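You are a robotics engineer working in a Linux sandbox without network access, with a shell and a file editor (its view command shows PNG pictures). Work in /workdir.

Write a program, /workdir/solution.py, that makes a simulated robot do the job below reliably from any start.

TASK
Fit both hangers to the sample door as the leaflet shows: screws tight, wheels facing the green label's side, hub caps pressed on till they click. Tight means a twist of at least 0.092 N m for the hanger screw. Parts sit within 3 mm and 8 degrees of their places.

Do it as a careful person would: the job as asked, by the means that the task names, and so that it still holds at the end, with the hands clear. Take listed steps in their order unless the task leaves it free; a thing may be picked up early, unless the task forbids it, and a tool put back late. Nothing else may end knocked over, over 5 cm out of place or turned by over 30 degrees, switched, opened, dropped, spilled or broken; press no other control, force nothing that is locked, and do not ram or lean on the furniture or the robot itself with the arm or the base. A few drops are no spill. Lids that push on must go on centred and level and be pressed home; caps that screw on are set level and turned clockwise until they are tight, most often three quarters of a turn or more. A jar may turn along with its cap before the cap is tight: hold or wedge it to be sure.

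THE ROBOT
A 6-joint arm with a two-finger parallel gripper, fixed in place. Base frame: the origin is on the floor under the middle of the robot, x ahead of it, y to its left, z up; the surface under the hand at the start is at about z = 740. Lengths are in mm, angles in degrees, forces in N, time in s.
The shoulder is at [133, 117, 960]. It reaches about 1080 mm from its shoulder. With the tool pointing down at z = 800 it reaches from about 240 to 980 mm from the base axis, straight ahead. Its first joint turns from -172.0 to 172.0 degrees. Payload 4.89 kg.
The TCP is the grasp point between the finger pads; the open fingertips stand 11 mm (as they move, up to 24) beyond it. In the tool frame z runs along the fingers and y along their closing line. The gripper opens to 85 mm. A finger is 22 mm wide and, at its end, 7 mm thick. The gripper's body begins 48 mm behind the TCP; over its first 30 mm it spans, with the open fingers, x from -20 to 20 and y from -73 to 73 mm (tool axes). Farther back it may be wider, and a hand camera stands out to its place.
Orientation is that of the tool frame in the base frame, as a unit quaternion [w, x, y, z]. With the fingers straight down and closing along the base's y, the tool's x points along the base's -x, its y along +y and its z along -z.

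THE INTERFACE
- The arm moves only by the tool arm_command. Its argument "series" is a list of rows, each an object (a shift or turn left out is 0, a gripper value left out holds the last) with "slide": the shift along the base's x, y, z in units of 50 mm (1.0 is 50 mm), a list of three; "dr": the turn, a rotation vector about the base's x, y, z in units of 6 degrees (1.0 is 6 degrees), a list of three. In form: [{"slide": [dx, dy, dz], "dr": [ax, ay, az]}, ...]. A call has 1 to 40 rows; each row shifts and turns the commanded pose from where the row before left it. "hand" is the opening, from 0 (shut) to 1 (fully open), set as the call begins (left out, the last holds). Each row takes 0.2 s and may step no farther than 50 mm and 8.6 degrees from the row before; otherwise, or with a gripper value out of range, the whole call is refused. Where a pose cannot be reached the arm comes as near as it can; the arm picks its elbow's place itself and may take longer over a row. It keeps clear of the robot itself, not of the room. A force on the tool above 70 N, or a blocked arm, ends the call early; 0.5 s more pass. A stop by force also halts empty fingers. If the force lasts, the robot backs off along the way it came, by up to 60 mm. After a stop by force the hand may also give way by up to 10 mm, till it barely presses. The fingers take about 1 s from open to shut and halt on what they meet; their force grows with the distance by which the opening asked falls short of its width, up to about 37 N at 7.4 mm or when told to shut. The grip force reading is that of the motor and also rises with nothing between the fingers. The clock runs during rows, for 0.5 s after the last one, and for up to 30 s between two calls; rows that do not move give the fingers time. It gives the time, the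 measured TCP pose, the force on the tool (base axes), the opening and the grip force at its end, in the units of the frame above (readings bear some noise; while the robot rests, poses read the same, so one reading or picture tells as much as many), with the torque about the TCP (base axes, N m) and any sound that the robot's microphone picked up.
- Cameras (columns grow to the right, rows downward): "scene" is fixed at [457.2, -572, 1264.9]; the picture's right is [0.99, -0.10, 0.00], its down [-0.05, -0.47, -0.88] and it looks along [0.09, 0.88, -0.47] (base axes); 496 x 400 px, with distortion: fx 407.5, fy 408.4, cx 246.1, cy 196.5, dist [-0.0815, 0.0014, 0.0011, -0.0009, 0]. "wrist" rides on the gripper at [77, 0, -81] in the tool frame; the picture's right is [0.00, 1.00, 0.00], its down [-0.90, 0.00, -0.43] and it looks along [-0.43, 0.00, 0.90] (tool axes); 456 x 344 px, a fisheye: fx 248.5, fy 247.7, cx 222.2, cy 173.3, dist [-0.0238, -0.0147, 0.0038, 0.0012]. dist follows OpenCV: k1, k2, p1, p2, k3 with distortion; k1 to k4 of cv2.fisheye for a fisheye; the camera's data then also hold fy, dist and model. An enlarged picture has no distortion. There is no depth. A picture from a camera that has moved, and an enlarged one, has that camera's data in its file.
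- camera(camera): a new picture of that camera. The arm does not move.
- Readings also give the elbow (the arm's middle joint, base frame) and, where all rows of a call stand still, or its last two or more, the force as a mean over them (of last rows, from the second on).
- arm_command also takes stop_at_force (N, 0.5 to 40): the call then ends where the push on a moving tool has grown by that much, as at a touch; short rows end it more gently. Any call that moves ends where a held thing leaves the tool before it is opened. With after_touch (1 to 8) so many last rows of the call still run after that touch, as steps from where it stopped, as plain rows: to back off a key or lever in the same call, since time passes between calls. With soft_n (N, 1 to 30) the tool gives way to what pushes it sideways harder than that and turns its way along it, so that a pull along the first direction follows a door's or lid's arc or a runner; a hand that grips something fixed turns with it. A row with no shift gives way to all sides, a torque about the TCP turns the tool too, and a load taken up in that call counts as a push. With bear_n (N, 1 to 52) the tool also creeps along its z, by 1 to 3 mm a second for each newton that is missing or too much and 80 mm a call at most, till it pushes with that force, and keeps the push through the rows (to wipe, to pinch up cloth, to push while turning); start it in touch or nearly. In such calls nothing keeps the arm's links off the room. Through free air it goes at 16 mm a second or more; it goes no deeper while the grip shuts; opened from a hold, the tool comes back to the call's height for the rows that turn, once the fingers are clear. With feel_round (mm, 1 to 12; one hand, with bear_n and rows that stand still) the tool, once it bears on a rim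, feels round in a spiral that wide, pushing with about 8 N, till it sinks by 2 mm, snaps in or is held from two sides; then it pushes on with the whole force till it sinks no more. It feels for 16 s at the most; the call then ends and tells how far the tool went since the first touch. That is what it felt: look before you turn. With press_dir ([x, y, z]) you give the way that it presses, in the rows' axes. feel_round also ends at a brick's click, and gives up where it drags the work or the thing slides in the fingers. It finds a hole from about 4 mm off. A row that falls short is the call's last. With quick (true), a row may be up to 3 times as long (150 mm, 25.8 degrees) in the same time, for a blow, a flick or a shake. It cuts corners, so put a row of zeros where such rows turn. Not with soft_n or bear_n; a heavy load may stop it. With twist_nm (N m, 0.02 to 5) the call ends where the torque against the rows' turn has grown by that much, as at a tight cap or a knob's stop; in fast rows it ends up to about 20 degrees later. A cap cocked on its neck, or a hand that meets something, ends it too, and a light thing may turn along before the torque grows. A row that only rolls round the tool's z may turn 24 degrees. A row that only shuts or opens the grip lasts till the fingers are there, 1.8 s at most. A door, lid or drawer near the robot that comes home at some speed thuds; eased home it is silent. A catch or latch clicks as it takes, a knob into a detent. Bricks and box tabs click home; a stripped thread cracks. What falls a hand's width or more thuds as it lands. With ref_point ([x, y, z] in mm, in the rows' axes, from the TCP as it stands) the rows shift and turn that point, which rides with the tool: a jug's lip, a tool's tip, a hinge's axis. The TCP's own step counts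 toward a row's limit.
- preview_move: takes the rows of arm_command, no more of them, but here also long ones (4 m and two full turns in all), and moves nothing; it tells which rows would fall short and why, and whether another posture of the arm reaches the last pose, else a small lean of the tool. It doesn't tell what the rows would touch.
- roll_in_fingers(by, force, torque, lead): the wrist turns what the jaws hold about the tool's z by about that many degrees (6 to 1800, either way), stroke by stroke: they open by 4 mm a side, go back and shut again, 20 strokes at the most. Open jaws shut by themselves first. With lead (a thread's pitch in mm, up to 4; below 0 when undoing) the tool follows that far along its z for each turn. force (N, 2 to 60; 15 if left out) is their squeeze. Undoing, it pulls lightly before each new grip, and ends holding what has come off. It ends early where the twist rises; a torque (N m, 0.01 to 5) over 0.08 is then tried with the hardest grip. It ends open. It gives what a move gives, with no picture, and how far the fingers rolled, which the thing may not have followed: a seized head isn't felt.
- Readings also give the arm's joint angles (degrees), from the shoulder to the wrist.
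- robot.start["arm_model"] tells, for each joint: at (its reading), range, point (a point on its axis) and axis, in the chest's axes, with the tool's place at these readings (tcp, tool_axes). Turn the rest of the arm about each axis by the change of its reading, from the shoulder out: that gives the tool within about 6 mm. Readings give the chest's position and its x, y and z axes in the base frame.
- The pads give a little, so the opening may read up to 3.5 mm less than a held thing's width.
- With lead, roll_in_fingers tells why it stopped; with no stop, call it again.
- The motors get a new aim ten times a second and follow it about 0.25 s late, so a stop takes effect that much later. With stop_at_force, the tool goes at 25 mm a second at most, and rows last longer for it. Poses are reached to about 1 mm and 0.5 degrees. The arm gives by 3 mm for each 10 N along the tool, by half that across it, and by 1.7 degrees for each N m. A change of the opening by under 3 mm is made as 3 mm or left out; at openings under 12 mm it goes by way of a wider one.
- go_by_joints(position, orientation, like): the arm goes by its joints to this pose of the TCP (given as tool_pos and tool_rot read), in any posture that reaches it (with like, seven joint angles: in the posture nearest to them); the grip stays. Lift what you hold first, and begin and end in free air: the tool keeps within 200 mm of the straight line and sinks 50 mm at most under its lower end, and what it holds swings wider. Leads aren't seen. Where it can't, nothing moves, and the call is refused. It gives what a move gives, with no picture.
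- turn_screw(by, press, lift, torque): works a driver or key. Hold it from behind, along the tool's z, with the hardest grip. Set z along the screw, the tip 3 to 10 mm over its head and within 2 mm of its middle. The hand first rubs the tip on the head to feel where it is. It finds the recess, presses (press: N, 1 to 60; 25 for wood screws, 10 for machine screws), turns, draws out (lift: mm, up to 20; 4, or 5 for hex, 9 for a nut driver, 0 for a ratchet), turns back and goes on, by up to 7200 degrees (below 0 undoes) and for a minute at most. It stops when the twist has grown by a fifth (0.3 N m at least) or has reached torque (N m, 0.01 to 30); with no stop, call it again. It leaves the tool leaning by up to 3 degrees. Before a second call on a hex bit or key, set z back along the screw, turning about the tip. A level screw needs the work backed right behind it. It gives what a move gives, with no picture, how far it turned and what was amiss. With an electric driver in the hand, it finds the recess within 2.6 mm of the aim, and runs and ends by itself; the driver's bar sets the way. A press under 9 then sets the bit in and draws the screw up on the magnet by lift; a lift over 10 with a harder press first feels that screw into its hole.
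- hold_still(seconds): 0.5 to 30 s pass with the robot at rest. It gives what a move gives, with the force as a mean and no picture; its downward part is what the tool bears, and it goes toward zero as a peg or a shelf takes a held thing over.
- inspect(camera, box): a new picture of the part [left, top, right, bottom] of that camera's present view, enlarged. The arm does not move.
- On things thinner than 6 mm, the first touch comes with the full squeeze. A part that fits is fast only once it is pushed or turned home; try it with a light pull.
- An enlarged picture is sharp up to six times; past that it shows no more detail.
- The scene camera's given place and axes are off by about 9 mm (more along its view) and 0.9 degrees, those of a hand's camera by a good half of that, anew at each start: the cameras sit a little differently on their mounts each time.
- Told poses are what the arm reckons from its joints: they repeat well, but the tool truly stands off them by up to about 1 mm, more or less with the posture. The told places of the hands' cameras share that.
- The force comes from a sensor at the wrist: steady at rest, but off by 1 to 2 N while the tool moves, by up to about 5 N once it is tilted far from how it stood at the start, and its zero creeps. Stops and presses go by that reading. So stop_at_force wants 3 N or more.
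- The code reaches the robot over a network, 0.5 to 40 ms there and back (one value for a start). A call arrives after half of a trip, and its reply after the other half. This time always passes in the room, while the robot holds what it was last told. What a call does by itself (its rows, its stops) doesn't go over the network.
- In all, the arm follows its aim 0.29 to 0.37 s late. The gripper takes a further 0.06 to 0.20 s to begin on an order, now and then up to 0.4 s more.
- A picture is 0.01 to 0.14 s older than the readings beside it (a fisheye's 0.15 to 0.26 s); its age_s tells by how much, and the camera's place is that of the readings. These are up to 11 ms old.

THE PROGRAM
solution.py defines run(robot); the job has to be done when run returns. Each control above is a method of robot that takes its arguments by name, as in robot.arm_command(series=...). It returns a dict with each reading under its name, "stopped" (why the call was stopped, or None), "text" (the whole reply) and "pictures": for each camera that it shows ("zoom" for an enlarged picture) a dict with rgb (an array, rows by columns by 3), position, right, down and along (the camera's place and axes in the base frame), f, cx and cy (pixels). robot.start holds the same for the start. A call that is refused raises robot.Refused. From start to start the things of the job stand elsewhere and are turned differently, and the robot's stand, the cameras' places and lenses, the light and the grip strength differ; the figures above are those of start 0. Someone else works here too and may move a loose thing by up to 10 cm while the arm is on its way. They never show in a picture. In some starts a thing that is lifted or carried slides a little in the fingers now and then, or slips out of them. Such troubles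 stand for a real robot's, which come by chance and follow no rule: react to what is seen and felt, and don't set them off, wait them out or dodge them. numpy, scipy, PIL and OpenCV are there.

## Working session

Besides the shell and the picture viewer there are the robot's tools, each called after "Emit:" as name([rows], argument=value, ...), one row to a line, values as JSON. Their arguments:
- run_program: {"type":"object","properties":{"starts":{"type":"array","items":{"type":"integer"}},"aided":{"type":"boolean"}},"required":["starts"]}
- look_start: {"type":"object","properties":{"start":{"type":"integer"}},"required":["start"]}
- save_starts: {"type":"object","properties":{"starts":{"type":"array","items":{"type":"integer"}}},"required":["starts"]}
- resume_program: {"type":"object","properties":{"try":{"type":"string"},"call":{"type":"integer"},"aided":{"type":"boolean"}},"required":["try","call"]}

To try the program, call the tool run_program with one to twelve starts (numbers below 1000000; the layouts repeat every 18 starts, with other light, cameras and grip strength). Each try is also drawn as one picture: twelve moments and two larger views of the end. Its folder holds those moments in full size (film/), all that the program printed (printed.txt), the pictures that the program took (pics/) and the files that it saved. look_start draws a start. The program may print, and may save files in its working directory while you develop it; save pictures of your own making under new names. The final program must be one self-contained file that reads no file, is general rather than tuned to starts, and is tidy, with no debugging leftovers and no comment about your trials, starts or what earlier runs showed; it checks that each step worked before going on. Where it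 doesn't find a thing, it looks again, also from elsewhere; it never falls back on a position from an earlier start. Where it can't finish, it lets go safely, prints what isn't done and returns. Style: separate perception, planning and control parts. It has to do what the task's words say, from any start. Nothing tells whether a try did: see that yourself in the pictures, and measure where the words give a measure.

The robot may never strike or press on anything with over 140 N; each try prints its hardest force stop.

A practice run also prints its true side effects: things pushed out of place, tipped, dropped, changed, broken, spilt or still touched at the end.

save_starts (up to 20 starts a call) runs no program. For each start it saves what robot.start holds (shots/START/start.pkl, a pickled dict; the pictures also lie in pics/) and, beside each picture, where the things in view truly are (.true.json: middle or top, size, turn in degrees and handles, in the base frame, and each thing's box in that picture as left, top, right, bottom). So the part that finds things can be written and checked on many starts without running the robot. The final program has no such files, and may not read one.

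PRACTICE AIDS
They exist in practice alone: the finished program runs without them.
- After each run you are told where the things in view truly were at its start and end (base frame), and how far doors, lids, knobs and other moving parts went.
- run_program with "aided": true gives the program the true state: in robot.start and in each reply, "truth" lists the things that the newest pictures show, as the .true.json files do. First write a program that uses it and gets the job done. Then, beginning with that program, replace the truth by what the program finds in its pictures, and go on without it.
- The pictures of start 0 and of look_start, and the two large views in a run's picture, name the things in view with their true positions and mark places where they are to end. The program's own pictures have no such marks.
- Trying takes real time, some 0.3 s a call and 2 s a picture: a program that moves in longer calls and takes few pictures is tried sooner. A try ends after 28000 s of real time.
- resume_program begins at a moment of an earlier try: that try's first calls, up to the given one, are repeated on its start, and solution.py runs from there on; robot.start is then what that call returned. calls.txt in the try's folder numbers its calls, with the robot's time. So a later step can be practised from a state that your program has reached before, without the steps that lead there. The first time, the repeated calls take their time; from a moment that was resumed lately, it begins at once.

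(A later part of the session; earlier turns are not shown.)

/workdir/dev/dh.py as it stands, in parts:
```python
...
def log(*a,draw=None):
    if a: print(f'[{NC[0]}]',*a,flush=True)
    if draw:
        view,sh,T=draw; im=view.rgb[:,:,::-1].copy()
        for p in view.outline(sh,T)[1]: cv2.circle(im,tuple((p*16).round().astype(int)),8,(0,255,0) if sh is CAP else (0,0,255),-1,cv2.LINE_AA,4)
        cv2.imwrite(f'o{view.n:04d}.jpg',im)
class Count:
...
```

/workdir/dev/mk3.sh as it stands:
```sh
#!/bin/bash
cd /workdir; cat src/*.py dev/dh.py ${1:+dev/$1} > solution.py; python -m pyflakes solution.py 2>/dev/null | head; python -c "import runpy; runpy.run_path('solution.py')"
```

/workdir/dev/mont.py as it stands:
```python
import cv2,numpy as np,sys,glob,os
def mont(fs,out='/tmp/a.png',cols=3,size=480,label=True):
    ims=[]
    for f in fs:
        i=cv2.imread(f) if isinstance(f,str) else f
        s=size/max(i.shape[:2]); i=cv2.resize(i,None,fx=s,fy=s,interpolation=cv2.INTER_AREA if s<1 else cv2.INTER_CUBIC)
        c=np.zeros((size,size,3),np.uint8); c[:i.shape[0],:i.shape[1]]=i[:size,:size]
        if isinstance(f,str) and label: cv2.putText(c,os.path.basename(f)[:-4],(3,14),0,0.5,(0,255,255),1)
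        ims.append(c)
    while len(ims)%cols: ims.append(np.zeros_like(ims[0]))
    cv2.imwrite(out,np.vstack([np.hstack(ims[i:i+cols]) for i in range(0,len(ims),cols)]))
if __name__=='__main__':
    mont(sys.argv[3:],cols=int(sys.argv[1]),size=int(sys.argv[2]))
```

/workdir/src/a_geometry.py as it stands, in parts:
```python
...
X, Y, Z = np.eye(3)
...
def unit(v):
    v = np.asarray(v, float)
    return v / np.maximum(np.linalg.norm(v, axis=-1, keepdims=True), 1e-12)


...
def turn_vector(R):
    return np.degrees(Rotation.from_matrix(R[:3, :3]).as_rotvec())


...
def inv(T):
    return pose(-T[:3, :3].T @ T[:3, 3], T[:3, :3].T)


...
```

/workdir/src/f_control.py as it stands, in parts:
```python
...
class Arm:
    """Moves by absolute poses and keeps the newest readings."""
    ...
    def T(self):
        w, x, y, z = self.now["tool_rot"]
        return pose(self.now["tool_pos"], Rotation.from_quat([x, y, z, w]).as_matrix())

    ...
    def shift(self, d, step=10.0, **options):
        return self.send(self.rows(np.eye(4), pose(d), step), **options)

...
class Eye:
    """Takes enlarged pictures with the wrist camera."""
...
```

```bash
cd /workdir && sed -i 's/np.float64(\([^)]*\))/\1/g' runs/040_start2/printed.txt && grep -v "identify\|in hand \[0" runs/040_start2/printed.txt | cut -c1-190 | head -215
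```

```text
[59] calibrated 11 [ 3.05 -2.96  3.16] [584.79 209.87 842.14] [-0.13 -0.01 90.  ] [0.7  0.71 0.82 0.82 0.73 0.75 0.8  0.8  0.86 0.83 0.77]
[63] driver [748.05 -75.98 745.84] 165.23506247681567 [749.68 -76.52 740.34] 164.9011320212136
[68] examined [336. 232. 740.] [(array([19.,  5.,  8.]), array([335., 227.]))]
[69] examined [377. 254. 740.] [('cap', array([376., 253.]))]
[70] examined [334. 166. 740.] [(array([23.,  6.,  9.]), array([334., 170.]))]
[71] examined [548. 429. 740.] [('bracket', array([555., 428.]))]
[72] examined [335.  94. 740.] []
[73] examined [386.  58. 740.] [('screw', array([385.,  56.]))]
[74] examined [412.  89. 740.] [('screw', array([409.,  87.]))]
[75] examined [450. 114. 740.] [('screw', array([451., 110.]))]
[76] examined [511. 154. 740.] [('post', array([510., 153.]))]
[77] examined [668. 405. 740.] [('post', array([670., 417.]))]
[78] examined [514.  32. 740.] [('cap', array([514.,  30.]))]
[79] examined [644. 236. 740.] [(array([ 7., 17.,  9.]), array([641., 236.]))]
[80] examined [520. -36. 740.] [(array([118.,  44.,  30.]), array([520., -64.]))]
[81] examined [670. 182. 740.] [('screw', array([669., 181.]))]
[81] scan [  5.  45. -94.] 346 1444
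[86] examined [623. 237. 740.] [('wheel', array([626., 236.]))]
[87] examined [507. 167. 740.] [(array([16., 42., 20.]), array([505., 167.]))]
[88] examined [511. 136. 740.] []
[89] examined [521. 128. 740.] []
[89] scan [-115. -155.  -94.] 159 1098
[94] examined [621. 513. 740.] [('bracket', array([620., 512.]))]
[94] scan [285. -55. -94.] 279 939
[98] scan [ 165. -155.  -94.] 2 660
[102] scan [  85. -175.  -94.] 1 658
[107] examined [514. 139. 740.] [('post', array([509., 153.]))]
[108] examined [335.  -9. 740.] [(array([16.,  5.,  8.]), array([334., -12.]))]
[109] examined [405. -31. 740.] [('wheel', array([405., -32.]))]
[110] examined [ 335. -120.  740.] []
[111] examined [ 334. -154.  740.] []
[112] examined [ 536. -258.  740.] [(array([40., 45., 30.]), array([ 536., -262.]))]
[113] examined [ 642. -252.  740.] [(array([ 22., 125.,  27.]), array([ 664., -262.]))]
[113] scan [-335.  105.  -94.] 259 657
[113] ==== install left bracket
[122] lie bracket [(442, 0.78), (20, 0.33), (14, 0.33), (28, 0.35)]
[122] holds bracket [219.  30. -88.] 32 {'lean': 0, 'az': -180, 'camup': True, 'w': 26, 'op': 38.0, 'cost': 0.0} staging None
[127] last look [-0.44 -0.43  0.  ] 0.0 [  0.8  386.37]
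[134] gripped 26.1 [ 0.09 -0.14 -0.04]
[146] host [ 0.01 -0.26  0.34] [   0.71 1494.8 ] q [19.1, 23.4, 0.0, 98.9, 122.7, 89.8, 19.2]
[152] touch (0, 0) 3 short 3.06 [ 0.03 -0.08  3.06] [-0.11  0.11 -0.11] [-0.93 -0.86 -0.49]
[153] on rim [0.56 0.06 3.  ] [-0.09  0.02 -0.32] [  0.76 362.65]
[163] touch (0, 0) 3 short 2.8 [0.07 0.02 2.8 ] [-0.23  0.11  0.14] [-1.07 -0.03  0.65]
[164] on rim [0.07 0.02 3.  ] [-0.16  0.06  0.19] [  0.73 374.42]
[175] touch (1, 0) 3 short 3.1 [0.36 0.02 3.1 ] [-0.11  0.11  0.15] [-0.3  -0.66 -0.47]
[176] on rim [ 0.61 -0.07  3.  ] [-0.09  0.01  0.22] [  0.75 375.25]
[192] touch (-1, 0) 3 short 2.8 [0.17 0.16 2.8 ] [-0.23  0.23  0.3 ] [-0.66 -0.84 -0.11]
[193] on rim [-0.22  0.18  3.  ] [-0.18  0.15  0.37] [  0.72 374.42]
[202] touch (0, 1) 3 short 3.0 [0.18 0.42 3.  ] [-0.23  0.23 -0.09] [-0.7  -0.19 -0.07]
[203] on rim [ 0.05 -0.05  3.  ] [-0.16  0.15 -0.07] [  0.73 374.43]
[217] touch (0, -1) 3 short 0.3 [0.31 0.29 0.3 ] [-0.   -0.   -0.04] [-1.01 -0.87  0.56]
[223] check left bracket 0.76 short 2.52 [-1.62 -0.1   2.23] [0.27 0.5  0.24]
[223] ==== install right bracket
[232] lie bracket [(566, 0.79), (2, 0.3), (19, 0.33), (3, 0.3)]
[232] holds bracket [302. -35. -88.] 54 {'lean': 0, 'az': -180, 'camup': True, 'w': 26, 'op': 38.0, 'cost': 0.0} staging None
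[236] last look [-0.36  0.53  0.  ] 0.1 [  0.82 462.12]
[241] gripped 26.1 [ 0.06  0.22 -0.05]
[253] host [-0.    0.32  0.09] [   0.72 1448.73] q [-4.4, 13.7, 0.0, 112.7, 126.3, 89.7, -4.3]
[264] touch (0, 0) 3 short -0.05 [-0.23 -0.28 -0.05] [ 0.23  0.11 -0.11] [-0.16 -0.32  0.4 ]
[270] check right bracket 0.83 short -0.41 [ 0.36  0.04 -0.51] [ 0.13  0.06 -0.18]
[270] ==== install left bracket's left screw
[275] examined [513. 165. 740.] [(array([17., 36., 21.]), array([502., 167.]))]
[280] lie screw [(61, 0.59), (-5, 0.27)]
[280] holds screw [-29. -84. -98.] 2 {'lean': 12, 'az': 2, 'camup': True, 'w': 9.2, 'op': 21.2, 'cost': 5.3} staging ({'lean': 38, 'az': 2, 'camup': True, 'w': 9.2, 'op': 21.2, 'cost': 0.8},
[285] last look [ 0.26 -0.05  0.  ] -0.4 [ 0.56 82.08]
[296] table -0.2 rise 1.07
[298] gripped 8.9 [0.53 0.33 0.21]
[314] examined [334. 304. 740.] [(array([ 5., 14.,  8.]), array([334., 295.]))]
[319] lie screw [(52, 0.57), (-5, 0.27)]
[319] holds screw [124. 146. -98.] 10 {'lean': 52, 'az': 58, 'camup': True, 'w': 9.2, 'op': 21.2, 'cost': 1.5} staging None
[323] last look [0.57 0.08 0.  ] 2.1 [ 0.57 82.67]
[328] table -0.26 rise 1.04
[330] gripped 8.9 [0.1  0.33 0.14]
[342] host [0.37 1.82 1.44] [  0.7  393.15] q [32.3, 36.6, 0.0, 78.0, 97.5, 114.7, 126.4]
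[350] touch (0, 0) 3 short -1.64 [-0.03 -0.03 -1.64] [-0.41 -0.06  0.1 ] [-0.54 -1.23  1.92]
[356] check left bracket's left screw 0.68 short -0.23 [ 0.07 -0.13 -0.24] [-0.08  0.07 -0.  ]
[356] ==== install left bracket's right screw
[361] examined [334. 143. 740.] [(array([14.,  5.,  8.]), array([334., 141.]))]
[362] examined [517. 141. 740.] [('post', array([509., 154.]))]
[363] examined [334.  75. 740.] [(array([ 5., 53.,  8.]), array([334.,  79.]))]
[364] examined [333.  13. 740.] [(array([8., 5., 8.]), array([334.,  18.]))]
[369] lie screw [(40, 0.51), (7, 0.34)]
[369] holds screw [-99. 137. -98.] 6 {'lean': 52, 'az': 105, 'camup': True, 'w': 9.2, 'op': 21.2, 'cost': 1.5} staging None
[373] last look [0.22 0.03 0.  ] -0.6 [ 0.42 82.72]
[380] table -0.16 rise 1.04
[382] gripped 8.9 [ 0.14 -0.4   0.22]
[394] host [0.39 0.18 0.01] [  0.73 481.51] q [4.0, 24.8, 0.0, 98.2, 108.9, 63.0, -119.3]
[403] touch (0, 0) 3 short 0.04 [-0.14  0.35  0.04] [-0.17 -0.39  0.39] [-0.87 -0.87 -0.66]
[409] check left bracket's right screw 0.68 short -0.61 [ 0.03  0.4  -0.63] [-0.19 -0.09  0.  ]
[409] ==== install right bracket's left screw
[414] examined [517. 131. 740.] []
[415] examined [504. 144. 740.] []
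[420] lie screw [(45, 0.52), (1, 0.31)]
[420] holds screw [-123.  176.  -98.] 6 {'lean': 12, 'az': 19, 'camup': True, 'w': 9.2, 'op': 21.2, 'cost': 5.9} staging ({'lean': 38, 'az': 19, 'camup': True, 'w': 9.2, 'op': 21.2, 'cost': 
[424] last look [-0.04  0.21  0.  ] 0.2 [ 0.53 82.17]
[430] table -0.3 rise 1.07
[432] gripped 8.9 [0.28 0.43 0.11]
[449] examined [509. 156. 740.] [('post', array([509., 154.]))]
[450] examined [335. 206. 740.] []
[455] lie screw [(45, 0.54), (3, 0.32)]
[455] holds screw [-16. 105. -98.] 8 {'lean': 52, 'az': 117, 'camup': True, 'w': 9.2, 'op': 21.2, 'cost': 1.5} staging None
[459] last look [0.81 0.49 0.  ] 1.7 [ 0.5  82.11]
[467] table -0.36 rise 1.04
[469] gripped 8.9 [-0.32  0.29 -0.31]
[482] host [-0.1   1.47  0.98] [  0.76 385.54] q [13.2, 21.6, 0.0, 104.9, 119.1, 118.7, 105.3]
[485] touch (0, 0) 3 short -1.23 [ 0.71 -0.14 -1.23] [-0.33 -0.22 -0.19] [ 1.34 -1.94  0.79]
[491] check right bracket's left screw 0.7 short -0.11 [ 0.05 -0.06 -0.12] [-0.07  0.1  -0.  ]
[491] ==== install right bracket's right screw
[500] lie screw [(41, 0.52), (6, 0.34)]
[500] holds screw [-155.  201.  -98.] 4 {'lean': 0, 'az': 11, 'camup': True, 'w': 9.2, 'op': 21.2, 'cost': 7.3} staging ({'lean': 45, 'az': -17, 'camup': True, 'w': 9.2, 'op': 21.2, 'cost': 
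[504] last look [ 0.   -0.29  0.  ] 1.4 [ 0.49 82.71]
[513] table -0.07 rise 1.06
[515] gripped 8.9 [0.46 0.21 0.3 ]
[531] examined [ 334. -109.  740.] [(array([ 6., 71.,  8.]), array([ 334., -103.]))]
[536] lie screw [(56, 0.58), (1, 0.3)]
[536] holds screw [-354.  185.  -98.] 10 {'lean': 52, 'az': 92, 'camup': True, 'w': 9.2, 'op': 21.2, 'cost': 2.2} staging None
[541] last look [-0.37  0.59  0.  ] -0.2 [ 0.5  83.36]
[553] table 0.04 rise 1.04
[555] gripped 8.9 [ 0.02 -0.07 -0.41]
[567] host [-0.28 -0.24 -0.15] [  0.74 387.94] q [-22.4, 14.5, 0.0, 113.7, 115.8, 62.3, -115.2]
[575] touch (0, 0) 3 short 0.3 [ 0.72 -0.6   0.3 ] [0.16 0.11 0.2 ] [ 0.01 -0.08 -0.91]
[581] check right bracket's right screw 0.69 short -0.29 [ 0.04 -0.01 -0.3 ] [-0.08 -0.05  0.  ]
[581] ==== drive
[585] driver [748.3  -76.01 745.84] 165.22124583893694 [750.03 -76.63 740.34] 164.9473897122038
[590] driver top [0.05 0.1  0.  ] [ 0.    0.   -0.53] [  0.84 380.35]
[599] driver in hand [  1.99   0.52 205.12] [-0.11  0.53  0.08] [  0.74 143.58]
[601]    ! turn_screw the twist has grown ['heard: click']
[601] driven 21.3 the twist has grown ['heard: click'] [ -3.56  -2.47 -21.26] [ 0.57 -0.6   1.2 ]
[603] twist 0.37 1 [-0.04, -0.17, 0.14]
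[608] driver in hand [  1.99   0.47 205.17] [ 0.02 -0.03 -0.07] [  0.72 140.45]
[610]    ! turn_screw the twist has grown ['heard: click']
[610] driven 21.6 the twist has grown ['heard: click'] [ -7.03  -2.51 -21.61] [ 0.56 -1.88  1.2 ]
[612] twist 0.4 1 [0.05, -0.14, 0.15]
[617] driver in hand [  2.6    0.57 205.12] [-0.04  0.19 -0.05] [  0.73 140.87]
[619]    ! turn_screw the twist has grown ['heard: click']
[619] driven 21.6 the twist has grown ['heard: click'] [ -3.88   0.3  -21.55] [-0.11 -0.8   1.49]
[621] twist 0.38 1 [0.05, -0.16, 0.11]
[626] driver in hand [  2.78   0.26 205.41] [0.11 0.06 0.03] [  0.73 139.83]
[628]    ! turn_screw the twist has grown ['heard: click']
[628] driven 22.0 the twist has grown ['heard: click'] [-11.37   1.09 -22.04] [-0.34 -2.98  1.15]
[630] twist 0.4 1 [-0.07, -0.16, 0.14]
[635] driver in hand [  3.37   0.43 205.44] [-0.07  0.21  0.  ] [  0.76 140.3 ]
[636] block [-0.57  0.64  0.  ] [  0.77 401.67]
[640] driver down (0, 0) 5 5.5 [-1.27 -0.05 -2.68]
[642] ==== install left post
[651] lie post [(279, 0.66), (-30, 0.24), (-52, 0.2), (53, 0.41)]
[651] holds post [208. -86. -87.] 8 {'lean': 45, 'az': 132, 'camup': True, 'w': 19, 'op': 31.0, 'cost': 0.6} staging None
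[656] last look [-0.72  0.11  0.  ] 0.1 [  0.62 265.52]
[665] table -0.11 rise 1.42
[667] gripped 18.8 [ 0.3   0.41 -0.3 ]
[680] host [ 0.67  0.16 -0.33] [  0.79 710.15] q [27.8, 19.0, 0.0, 124.8, 185.5, 109.6, 20.3]
[689] touch (0, 0) 4 short 22.94 [ 0.15 -0.03 22.94] [ 0.19  0.08 -0.16] [ 0.6  -0.43 -1.38]
[691] touch (0, 0) 8 short 0.24 [ 0.05 -0.03  0.24] [ 0.09 -0.18 -0.21] [ 0.06 -1.    3.17]
[697] check left post 0.61 short 0.5 [ 0.33 -0.02  0.35] [-0.57  0.24  0.15]
[697] ==== install right post
[706] lie post [(287, 0.67), (-21, 0.26), (-27, 0.25), (60, 0.43)]
[706] holds post [-56.  75. -87.] 6 {'lean': 45, 'az': 137, 'camup': True, 'w': 19, 'op': 31.0, 'cost': 1.0} staging None
[710] last look [-0.49  0.05  0.  ] -0.0 [  0.69 271.69]
[714] table -0.41 rise 1.42
[716] gripped 18.8 [ 0.31  0.08 -0.37]
[729] host [ 0.75 -0.13 -0.72] [  0.86 333.04] q [-6.9, 7.1, 0.0, 143.1, 195.0, 85.2, -4.8]
[738] touch (0, 0) 4 short 23.73 [-0.04  0.15 23.73] [-0.   -0.03  0.  ] [ 0.19 -0.99 -0.77]
[740] touch (0, 0) 8 short 0.63 [-0.24  0.05  0.63] [ 0.04 -0.28 -0.1 ] [ 0.12 -1.18  3.47]
[746] check right post 0.61 short 0.08 [-0.   -0.37  0.04] [-0.26 -0.75 -0.32]
[746] ==== install left wheel
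[755] lie wheel [(307, 0.79), (-48, 0.18)]
[755] holds wheel [ 26. -41. -97.] 26 {'lean': 38, 'az': 0, 'camup': True, 'w': 34, 'op': 46.0, 'cost': 0.8} staging None
[760] last look [-0.11  0.2   0.  ] 0.0 [  0.78 237.48]
[766] table -0.23 rise 2.13
[768] gripped 33.3 [ 0.04 -0.47  0.11]
[780] host [ 0.26  0.19 -0.09] [  0.56 232.64] q [32.6, 26.8, 0.0, 133.2, 207.3, 115.1, 21.3]
[783] touch (0, 0) 4 short -0.74 [0.74 0.72 0.03] [-0.    0.05 -0.25] [ 0.13 -1.65 -0.9 ]
[789] check left wheel 0.62 short 1.22 [-0.85  0.22 -0.24] [-0.02 -1.22 -0.19]
[789] ==== install right wheel
[794] examined [333. -12. 740.] [(array([ 6., 76.,  8.]), array([334., -20.]))]
[799] lie wheel [(290, 0.77), (-41, 0.18)]
[799] holds wheel [-241.  180.  -97.] 192 {'lean': 38, 'az': 1, 'camup': True, 'w': 34, 'op': 46.0, 'cost': 1.2} staging None
[803] last look [-0.01  0.15  0.  ] 0.0 [  0.75 237.67]
[809] table -0.33 rise 2.13
[811] gripped 33.3 [0.06 0.17 0.12]
[823] host [ 0.09  0.07 -0.18] [  0.6  233.77] q [8.0, 28.7, 0.0, 148.6, 231.8, 114.3, -19.4]
[827] touch (0, 0) 4 short -0.53 [0.53 0.08 0.46] [-0.14 -0.08  0.17] [-0.75 -1.64  0.09]
[833] check right wheel 0.62 short 1.82 [-1.6  -0.01 -0.3 ] [ 0.01 -0.73 -0.02]
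[833] ==== install left cap
[842] lie cap [(124, 0.76), (6, 0.33), (62, 0.62)]
[842] holds cap [ 44. 209. -96.] 338 {'lean': 38, 'az': -1, 'camup': True, 'w': 16, 'op': 28.0, 'cost': 1.7} staging None
[847] last look [ 0.12 -0.03  0.  ] 0.0 [ 0.72 96.91]
[852] table -0.18 rise 1.35
[854] gripped 15.8 [ 0.16 -0.14 -0.17]
[866] host [-0.17  0.5  -0.6 ] [  0.61 359.47] q [32.5, 26.6, 0.0, 133.3, 207.2, 114.9, 21.2]
[871] touch (0, 0) 3 short 0.96 [-0.96  0.11  0.42] [-0.    0.05 -0.25] [-0.5  -1.97 -0.75]
[887] pressed 16 [-49.    -2.13  16.55] []
[889] SETBACK a cap does not click None []
[898] ==== install left cap
[903] examined [334. 317. 740.] []
[908] lie cap [(122, 0.75), (7, 0.34), (63, 0.63)]
[908] holds cap [127. 142. -96.] 330 {'lean': 38, 'az': 179, 'camup': True, 'w': 16, 'op': 28.0, 'cost': 1.7} staging None
[913] last look [-0.49 -0.15  0.  ] 0.0 [ 0.73 96.94]
[919] table -0.08 rise 1.35
[921] gripped 15.8 [ 0.26 -0.22 -0.33]
[933] host [-0.41  0.04 -1.32] [  0.56 341.69] q [32.3, 26.4, 0.0, 133.3, 206.8, 114.5, 21.6]
[940] touch (0, 0) 3 short 4.82 [-4.82  0.1   0.73] [-0.31  0.05  0.11] [ 0.17 -2.07 -1.03]
[942] touch (0, 0) 5 short 1.42 [-1.42  0.3   0.33] [-0.26  0.05  0.01] [-0.06 -1.77  0.37]
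[958] pressed 16 [-48.04  -2.53  16.53] []
[960] SETBACK a cap does not click None []
[970] ==== install left cap
[975] examined [334. 251. 740.] []
[980] lie cap [(93, 0.64), (10, 0.36), (57, 0.6)]
[980] holds cap [124. 147. -96.] 330 {'lean': 38, 'az': -180, 'camup': True, 'w': 16, 'op': 28.0, 'cost': 1.7} staging None
[985] last look [-0.23  0.1   0.  ] 0.0 [ 0.72 96.9 ]
[991] table -0.28 rise 1.35
[993] gripped 15.5 [-0.12  0.03 -0.43]
[1005] host [-0.18  0.46 -1.26] [  0.6 346.3] q [32.5, 26.7, 0.0, 133.2, 207.1, 114.9, 21.3]
[1008] touch (0, 0) 3 short 0.98 [-0.98  0.41  0.77] [ 0.05  0.05 -0.35] [ 0.16 -1.43 -1.1 ]
[1019]    ! arm_command None ['heard: snap']
```

View /workdir/runs/040_start2/film.png

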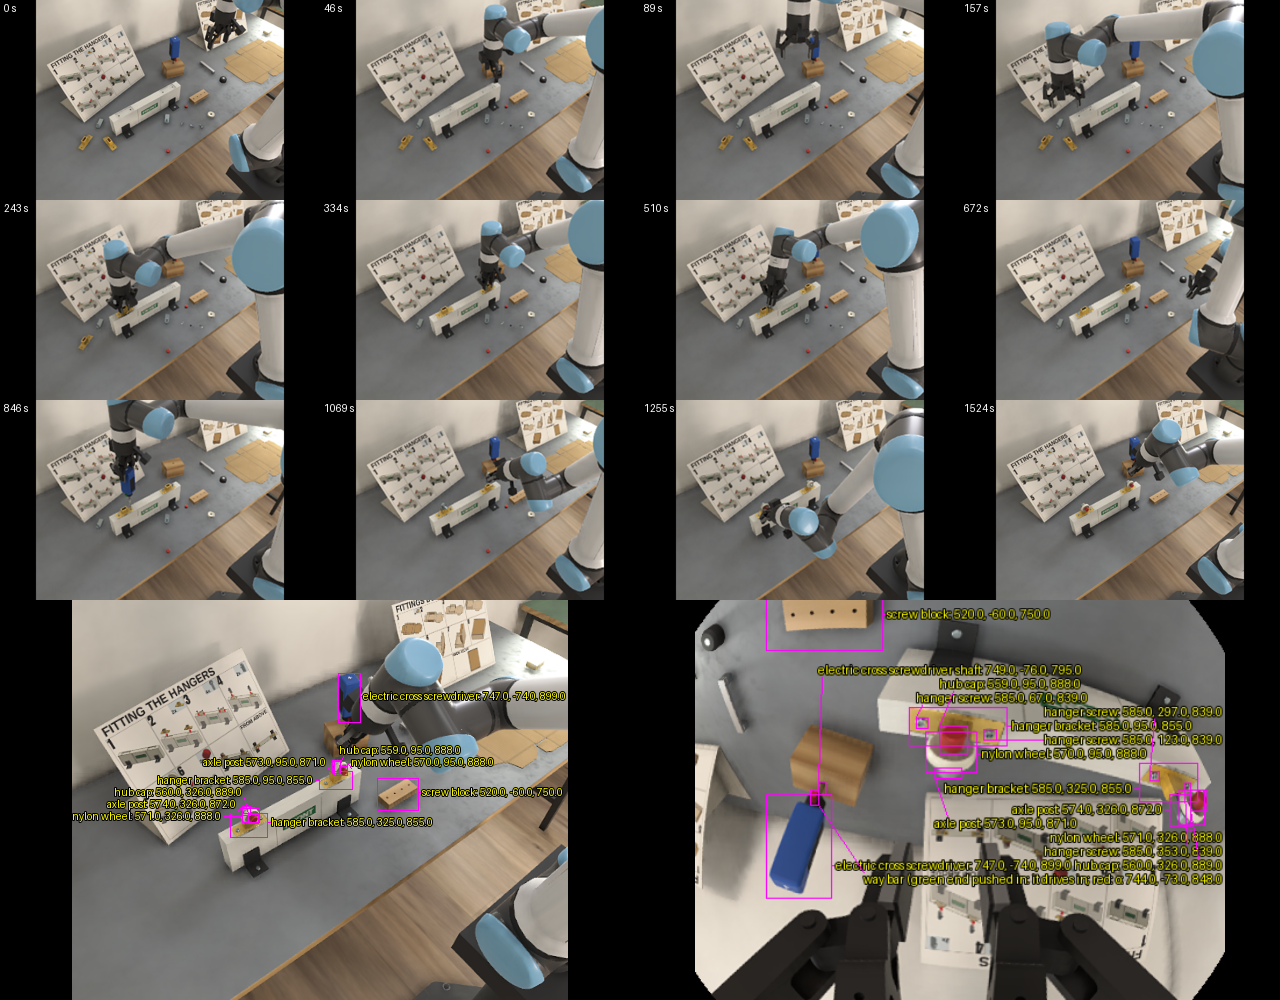

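```bash
cd /workdir
ls runs/040_start2 | grep -v "^[ov][0-9]"; sed -n '869,890p' runs/040_start2/calls.txt | cut -c1-200; ls runs/040_start2/pics | wc -l; ls runs/040_start2/pics | tail -3; cd runs/040_start2; ls o08[5-9]* o09* o10*; python ../../dev/mont.py 3 330 o0865.jpg o0866.jpg o0932.jpg o0933.jpg o1004.jpg o1005.jpg o1026.jpg o1079.jpg o0789.jpg 2>&1 | tail -1
```

```text
calls.txt
film
film.png
pics
printed.txt
solution.py
869 1247.9 s arm_command
870 1250.8 s arm_command
871 1251.8 s hold_still
872 1252.6 s arm_command
873 1253.4 s arm_command
874 1254.2 s arm_command
875 1255.0 s arm_command
876 1255.9 s arm_command
877 1256.7 s arm_command
878 1257.5 s arm_command
879 1258.3 s arm_command
880 1259.1 s arm_command
881 1259.9 s arm_command
882 1260.8 s arm_command
883 1261.6 s arm_command
884 1262.4 s arm_command
885 1263.2 s arm_command
886 1264.0 s arm_command
887 1264.8 s arm_command
888 1266.8 s arm_command
889 1269.3 s arm_command
890 1271.3 s hold_still
432
993_zoom.png
994_zoom.json
994_zoom.png
o0857.jpg
o0865.jpg
o0866.jpg
o0913.jpg
o0924.jpg
o0932.jpg
o0933.jpg
o0985.jpg
o0996.jpg
o1004.jpg
o1005.jpg
o1026.jpg
o1039.jpg
o1048.jpg
o1056.jpg
o1057.jpg
o1079.jpg
```

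```bash
cd /workdir && cat > dev/x20.py <<'E'
def run(robot):
    robot=Count(robot); arm=Arm(robot); eye=Eye(arm,robot.start) if 'wrist' in robot.start.get('pictures',{}) else None
    way=X.copy(); push = unit(way + (arm.T[:3, 2] @ way) * arm.T[:3, 2])
    def pic(n):
        p=robot.inspect(camera='wrist',box=[180,205,265,290])['pictures']['zoom']; cv2.imwrite(f'p{n:02d}.jpg',p['rgb'][:,:,::-1])
    pic(0); p0=arm.p; T0=arm.T
    for i in range(16):
        arm.shift(1.5*push)
        log(i,arm.p-p0,turn_vector(arm.T@inv(T0)),arm.force,arm.now['torque'],arm.opening,arm.now['gripper_force'])
        if i%4==3: pic(i)
E
dev/mk3.sh x20.py
```

```text
(no output)
```

Emit:
resume_program(try="runs/040_start2", call=871)

```text
start 2: the program ran to its end; ended at 1265 s after 21 calls; force stops 0; side effects: hg wheel2 is still touched; hg hub2 is still touched; picture: runs/041_start2/film.png
truly, at the start (base frame, mm): hanger bracket middle [555.0, 429.0, 753.0], turned 4.0 degrees; axle post middle [670.0, 418.0, 755.0], turned 43.0 degrees; nylon wheel middle [405.0, -31.0, 745.0], turned 131.0 degrees; hanger bracket middle [620.0, 513.0, 753.0], turned -60.0 degrees; axle post middle [509.0, 154.0, 755.0], turned 47.0 degrees; hanger screw middle [384.0, 55.0, 743.0], turned 45.0 degrees; hanger screw middle [409.0, 87.0, 743.0], turned 139.0 degrees; hub cap middle [513.0, 31.0, 745.0], turned -68.0 degrees; hanger screw middle [449.0, 111.0, 744.0], turned -75.0 degrees; hub cap middle [376.0, 253.0, 745.0], turned -39.0 degrees; electric cross screwdriver middle [749.0, -76.0, 899.0], turned -105.0 degrees; screw block middle [520.0, -60.0, 750.0], turned -90.0 degrees; way bar (green end pushed in: it drives in; red: o middle [744.0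, -74.0, 848.0], slid to 5.0 (shut -5.0, open 5.0); rubber door stop middle [535.0, -260.0, 750.0], turned -90.0 degrees; tool block middle [750.0, -76.0, 775.0], turned -105.0 degrees; pull handle middle [660.0, -260.0, 750.0], turned -2.0 degrees
truly, at the end (base frame, mm): hanger bracket middle [585.0, 325.0, 855.0], turned -90.0 degrees; axle post middle [576.0, 326.0, 873.0], turned -90.0 degrees; nylon wheel middle [570.0, 95.0, 888.0], turned 89.0 degrees; hanger bracket middle [585.0, 95.0, 855.0], turned -90.0 degrees; axle post middle [573.0, 95.0, 872.0], turned -90.0 degrees; nylon wheel middle [575.0, 326.0, 890.0], turned -89.0 degrees; hanger screw middle [585.0, 67.0, 839.0], turned -113.0 degrees; hanger screw middle [585.0, 123.0, 839.0], turned 44.0 degrees; hanger screw middle [585.0, 297.0, 839.0], turned -103.0 degrees; hanger screw middle [585.0, 353.0, 839.0], turned 74.0 degrees; hub cap middle [563.0, 326.0, 891.0], turned -82.0 degrees; hanger leaflet middle [864.0, 293.0, 873.0], turned -76.0 degrees; electric cross screwdriver middle [747.0, -74.0, 899.0], turned -105.0 degrees; way bar (green end pushed in: it drives in; red: o middle [744.0, -73.0, 848.0], slid to 5.0 (shut -5.0, open 5.0)
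truly, parts that move: way bar (green end pushed in: it drives in; red: o slides from -5 (shut) to 5 (open) mm: 5 at the start, 5 to 5 on the way, 5 at the end; fittings box lid flap turns from 90 (shut) to 0 (open) degrees: 0 at the start, 0 to 0 on the way, 0 at the end; fittings box left lid wing turns from 90 (shut) to 0 (open) degrees: 0 at the start, 0 to 0 on the way, 0 at the end; fittings box lid turns from 90 (shut) to 0 (open) degrees: 0 at the start, 0 to 0 on the way, 0 at the end
[2] 0 [ 0.1  0.  -0.2] [0. 0. 0.] [-4.1 -2.5  1.1] [0.13, -0.12, 0.15] 15.8 33.4
[3] 1 [ 0.3 -0.1 -0.2] [ 0.1  -0.    0.05] [-6.2 -1.8  1.8] [0.13, -0.12, 0.18] 15.8 33.0
[4] 2 [ 0.6 -0.4  0.2] [ 0.1  -0.    0.05] [-10.2  -1.7   4.2] [0.09, -0.03, 0.12] 15.8 33.2
[5] 3 [ 1.2 -0.3  0.7] [ 0.1  -0.    0.05] [-12.7  -2.5   5.1] [0.12, -0.04, 0.15] 15.8 32.9
[7] 4 [ 1.6 -0.4  1. ] [ 0.16 -0.15  0.2 ] [-15.6  -2.    7. ] [0.14, -0.03, 0.17] 15.8 32.9
[8] 5 [ 1.9 -0.2  1. ] [ 0.16 -0.26  0.2 ] [-20.8  -2.5   8.7] [0.12, -0.07, 0.13] 15.8 32.9
[9] 6 [ 2.8 -0.3  0.8] [ 0.21 -0.26  0.36] [-20.8  -1.3   8. ] [0.15, -0.03, 0.17] 15.8 32.5
[10] 7 [ 4.5  0.  -0.1] [ 0.15 -0.36  0.2 ] [-19.7  -1.8   8.6] [0.08, -0.06, 0.09] 15.5 32.4
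[12] 8 [4.8 0.  0. ] [ 0.16 -0.26  0.2 ] [-23.8  -2.9   9.4] [0.11, -0.03, 0.12] 15.5 33.0
[13] 9 [ 4.9 -0.1  0. ] [ 0.1  -0.36  0.31] [-26.8  -1.5  11.4] [0.1, -0.06, 0.1] 15.5 33.1
[14] 10 [5.  0.  0.1] [ 0.1  -0.36  0.31] [-30.6  -2.3  11.6] [0.11, -0.06, 0.1] 15.5 32.1
[15] 11 [5.3 0.  0.1] [ 0.1  -0.26  0.31] [-34.7  -2.7  11.8] [0.07, -0.03, 0.05] 15.5 33.1
[17] 12 [5.3 0.  0.1] [ 0.21 -0.36  0.36] [-37.5  -1.8  13.8] [0.11, -0.06, 0.07] 15.5 32.7
[18] 13 [5.5 0.  0.2] [ 0.1  -0.26  0.31] [-41.1  -2.3  13.8] [0.08, -0.06, 0.04] 15.5 32.6
[19] 14 [5.8 0.1 0.1] [ 0.1  -0.36  0.31] [-45.2  -3.   15.9] [0.08, -0.05, 0.03] 15.5 32.7
[20] 15 [5.9 0.2 0.1] [ 0.   -0.26  0.26] [-49.2  -3.8  16.4] [0.06, -0.04, -0.01] 15.5 32.2
```

```bash
cd /workdir/runs/041_start2 && python ../../dev/mont.py 3 330 p00.jpg p03.jpg p07.jpg p11.jpg p15.jpg ../040_start2/o0866.jpg
```

```text
(no output)
```

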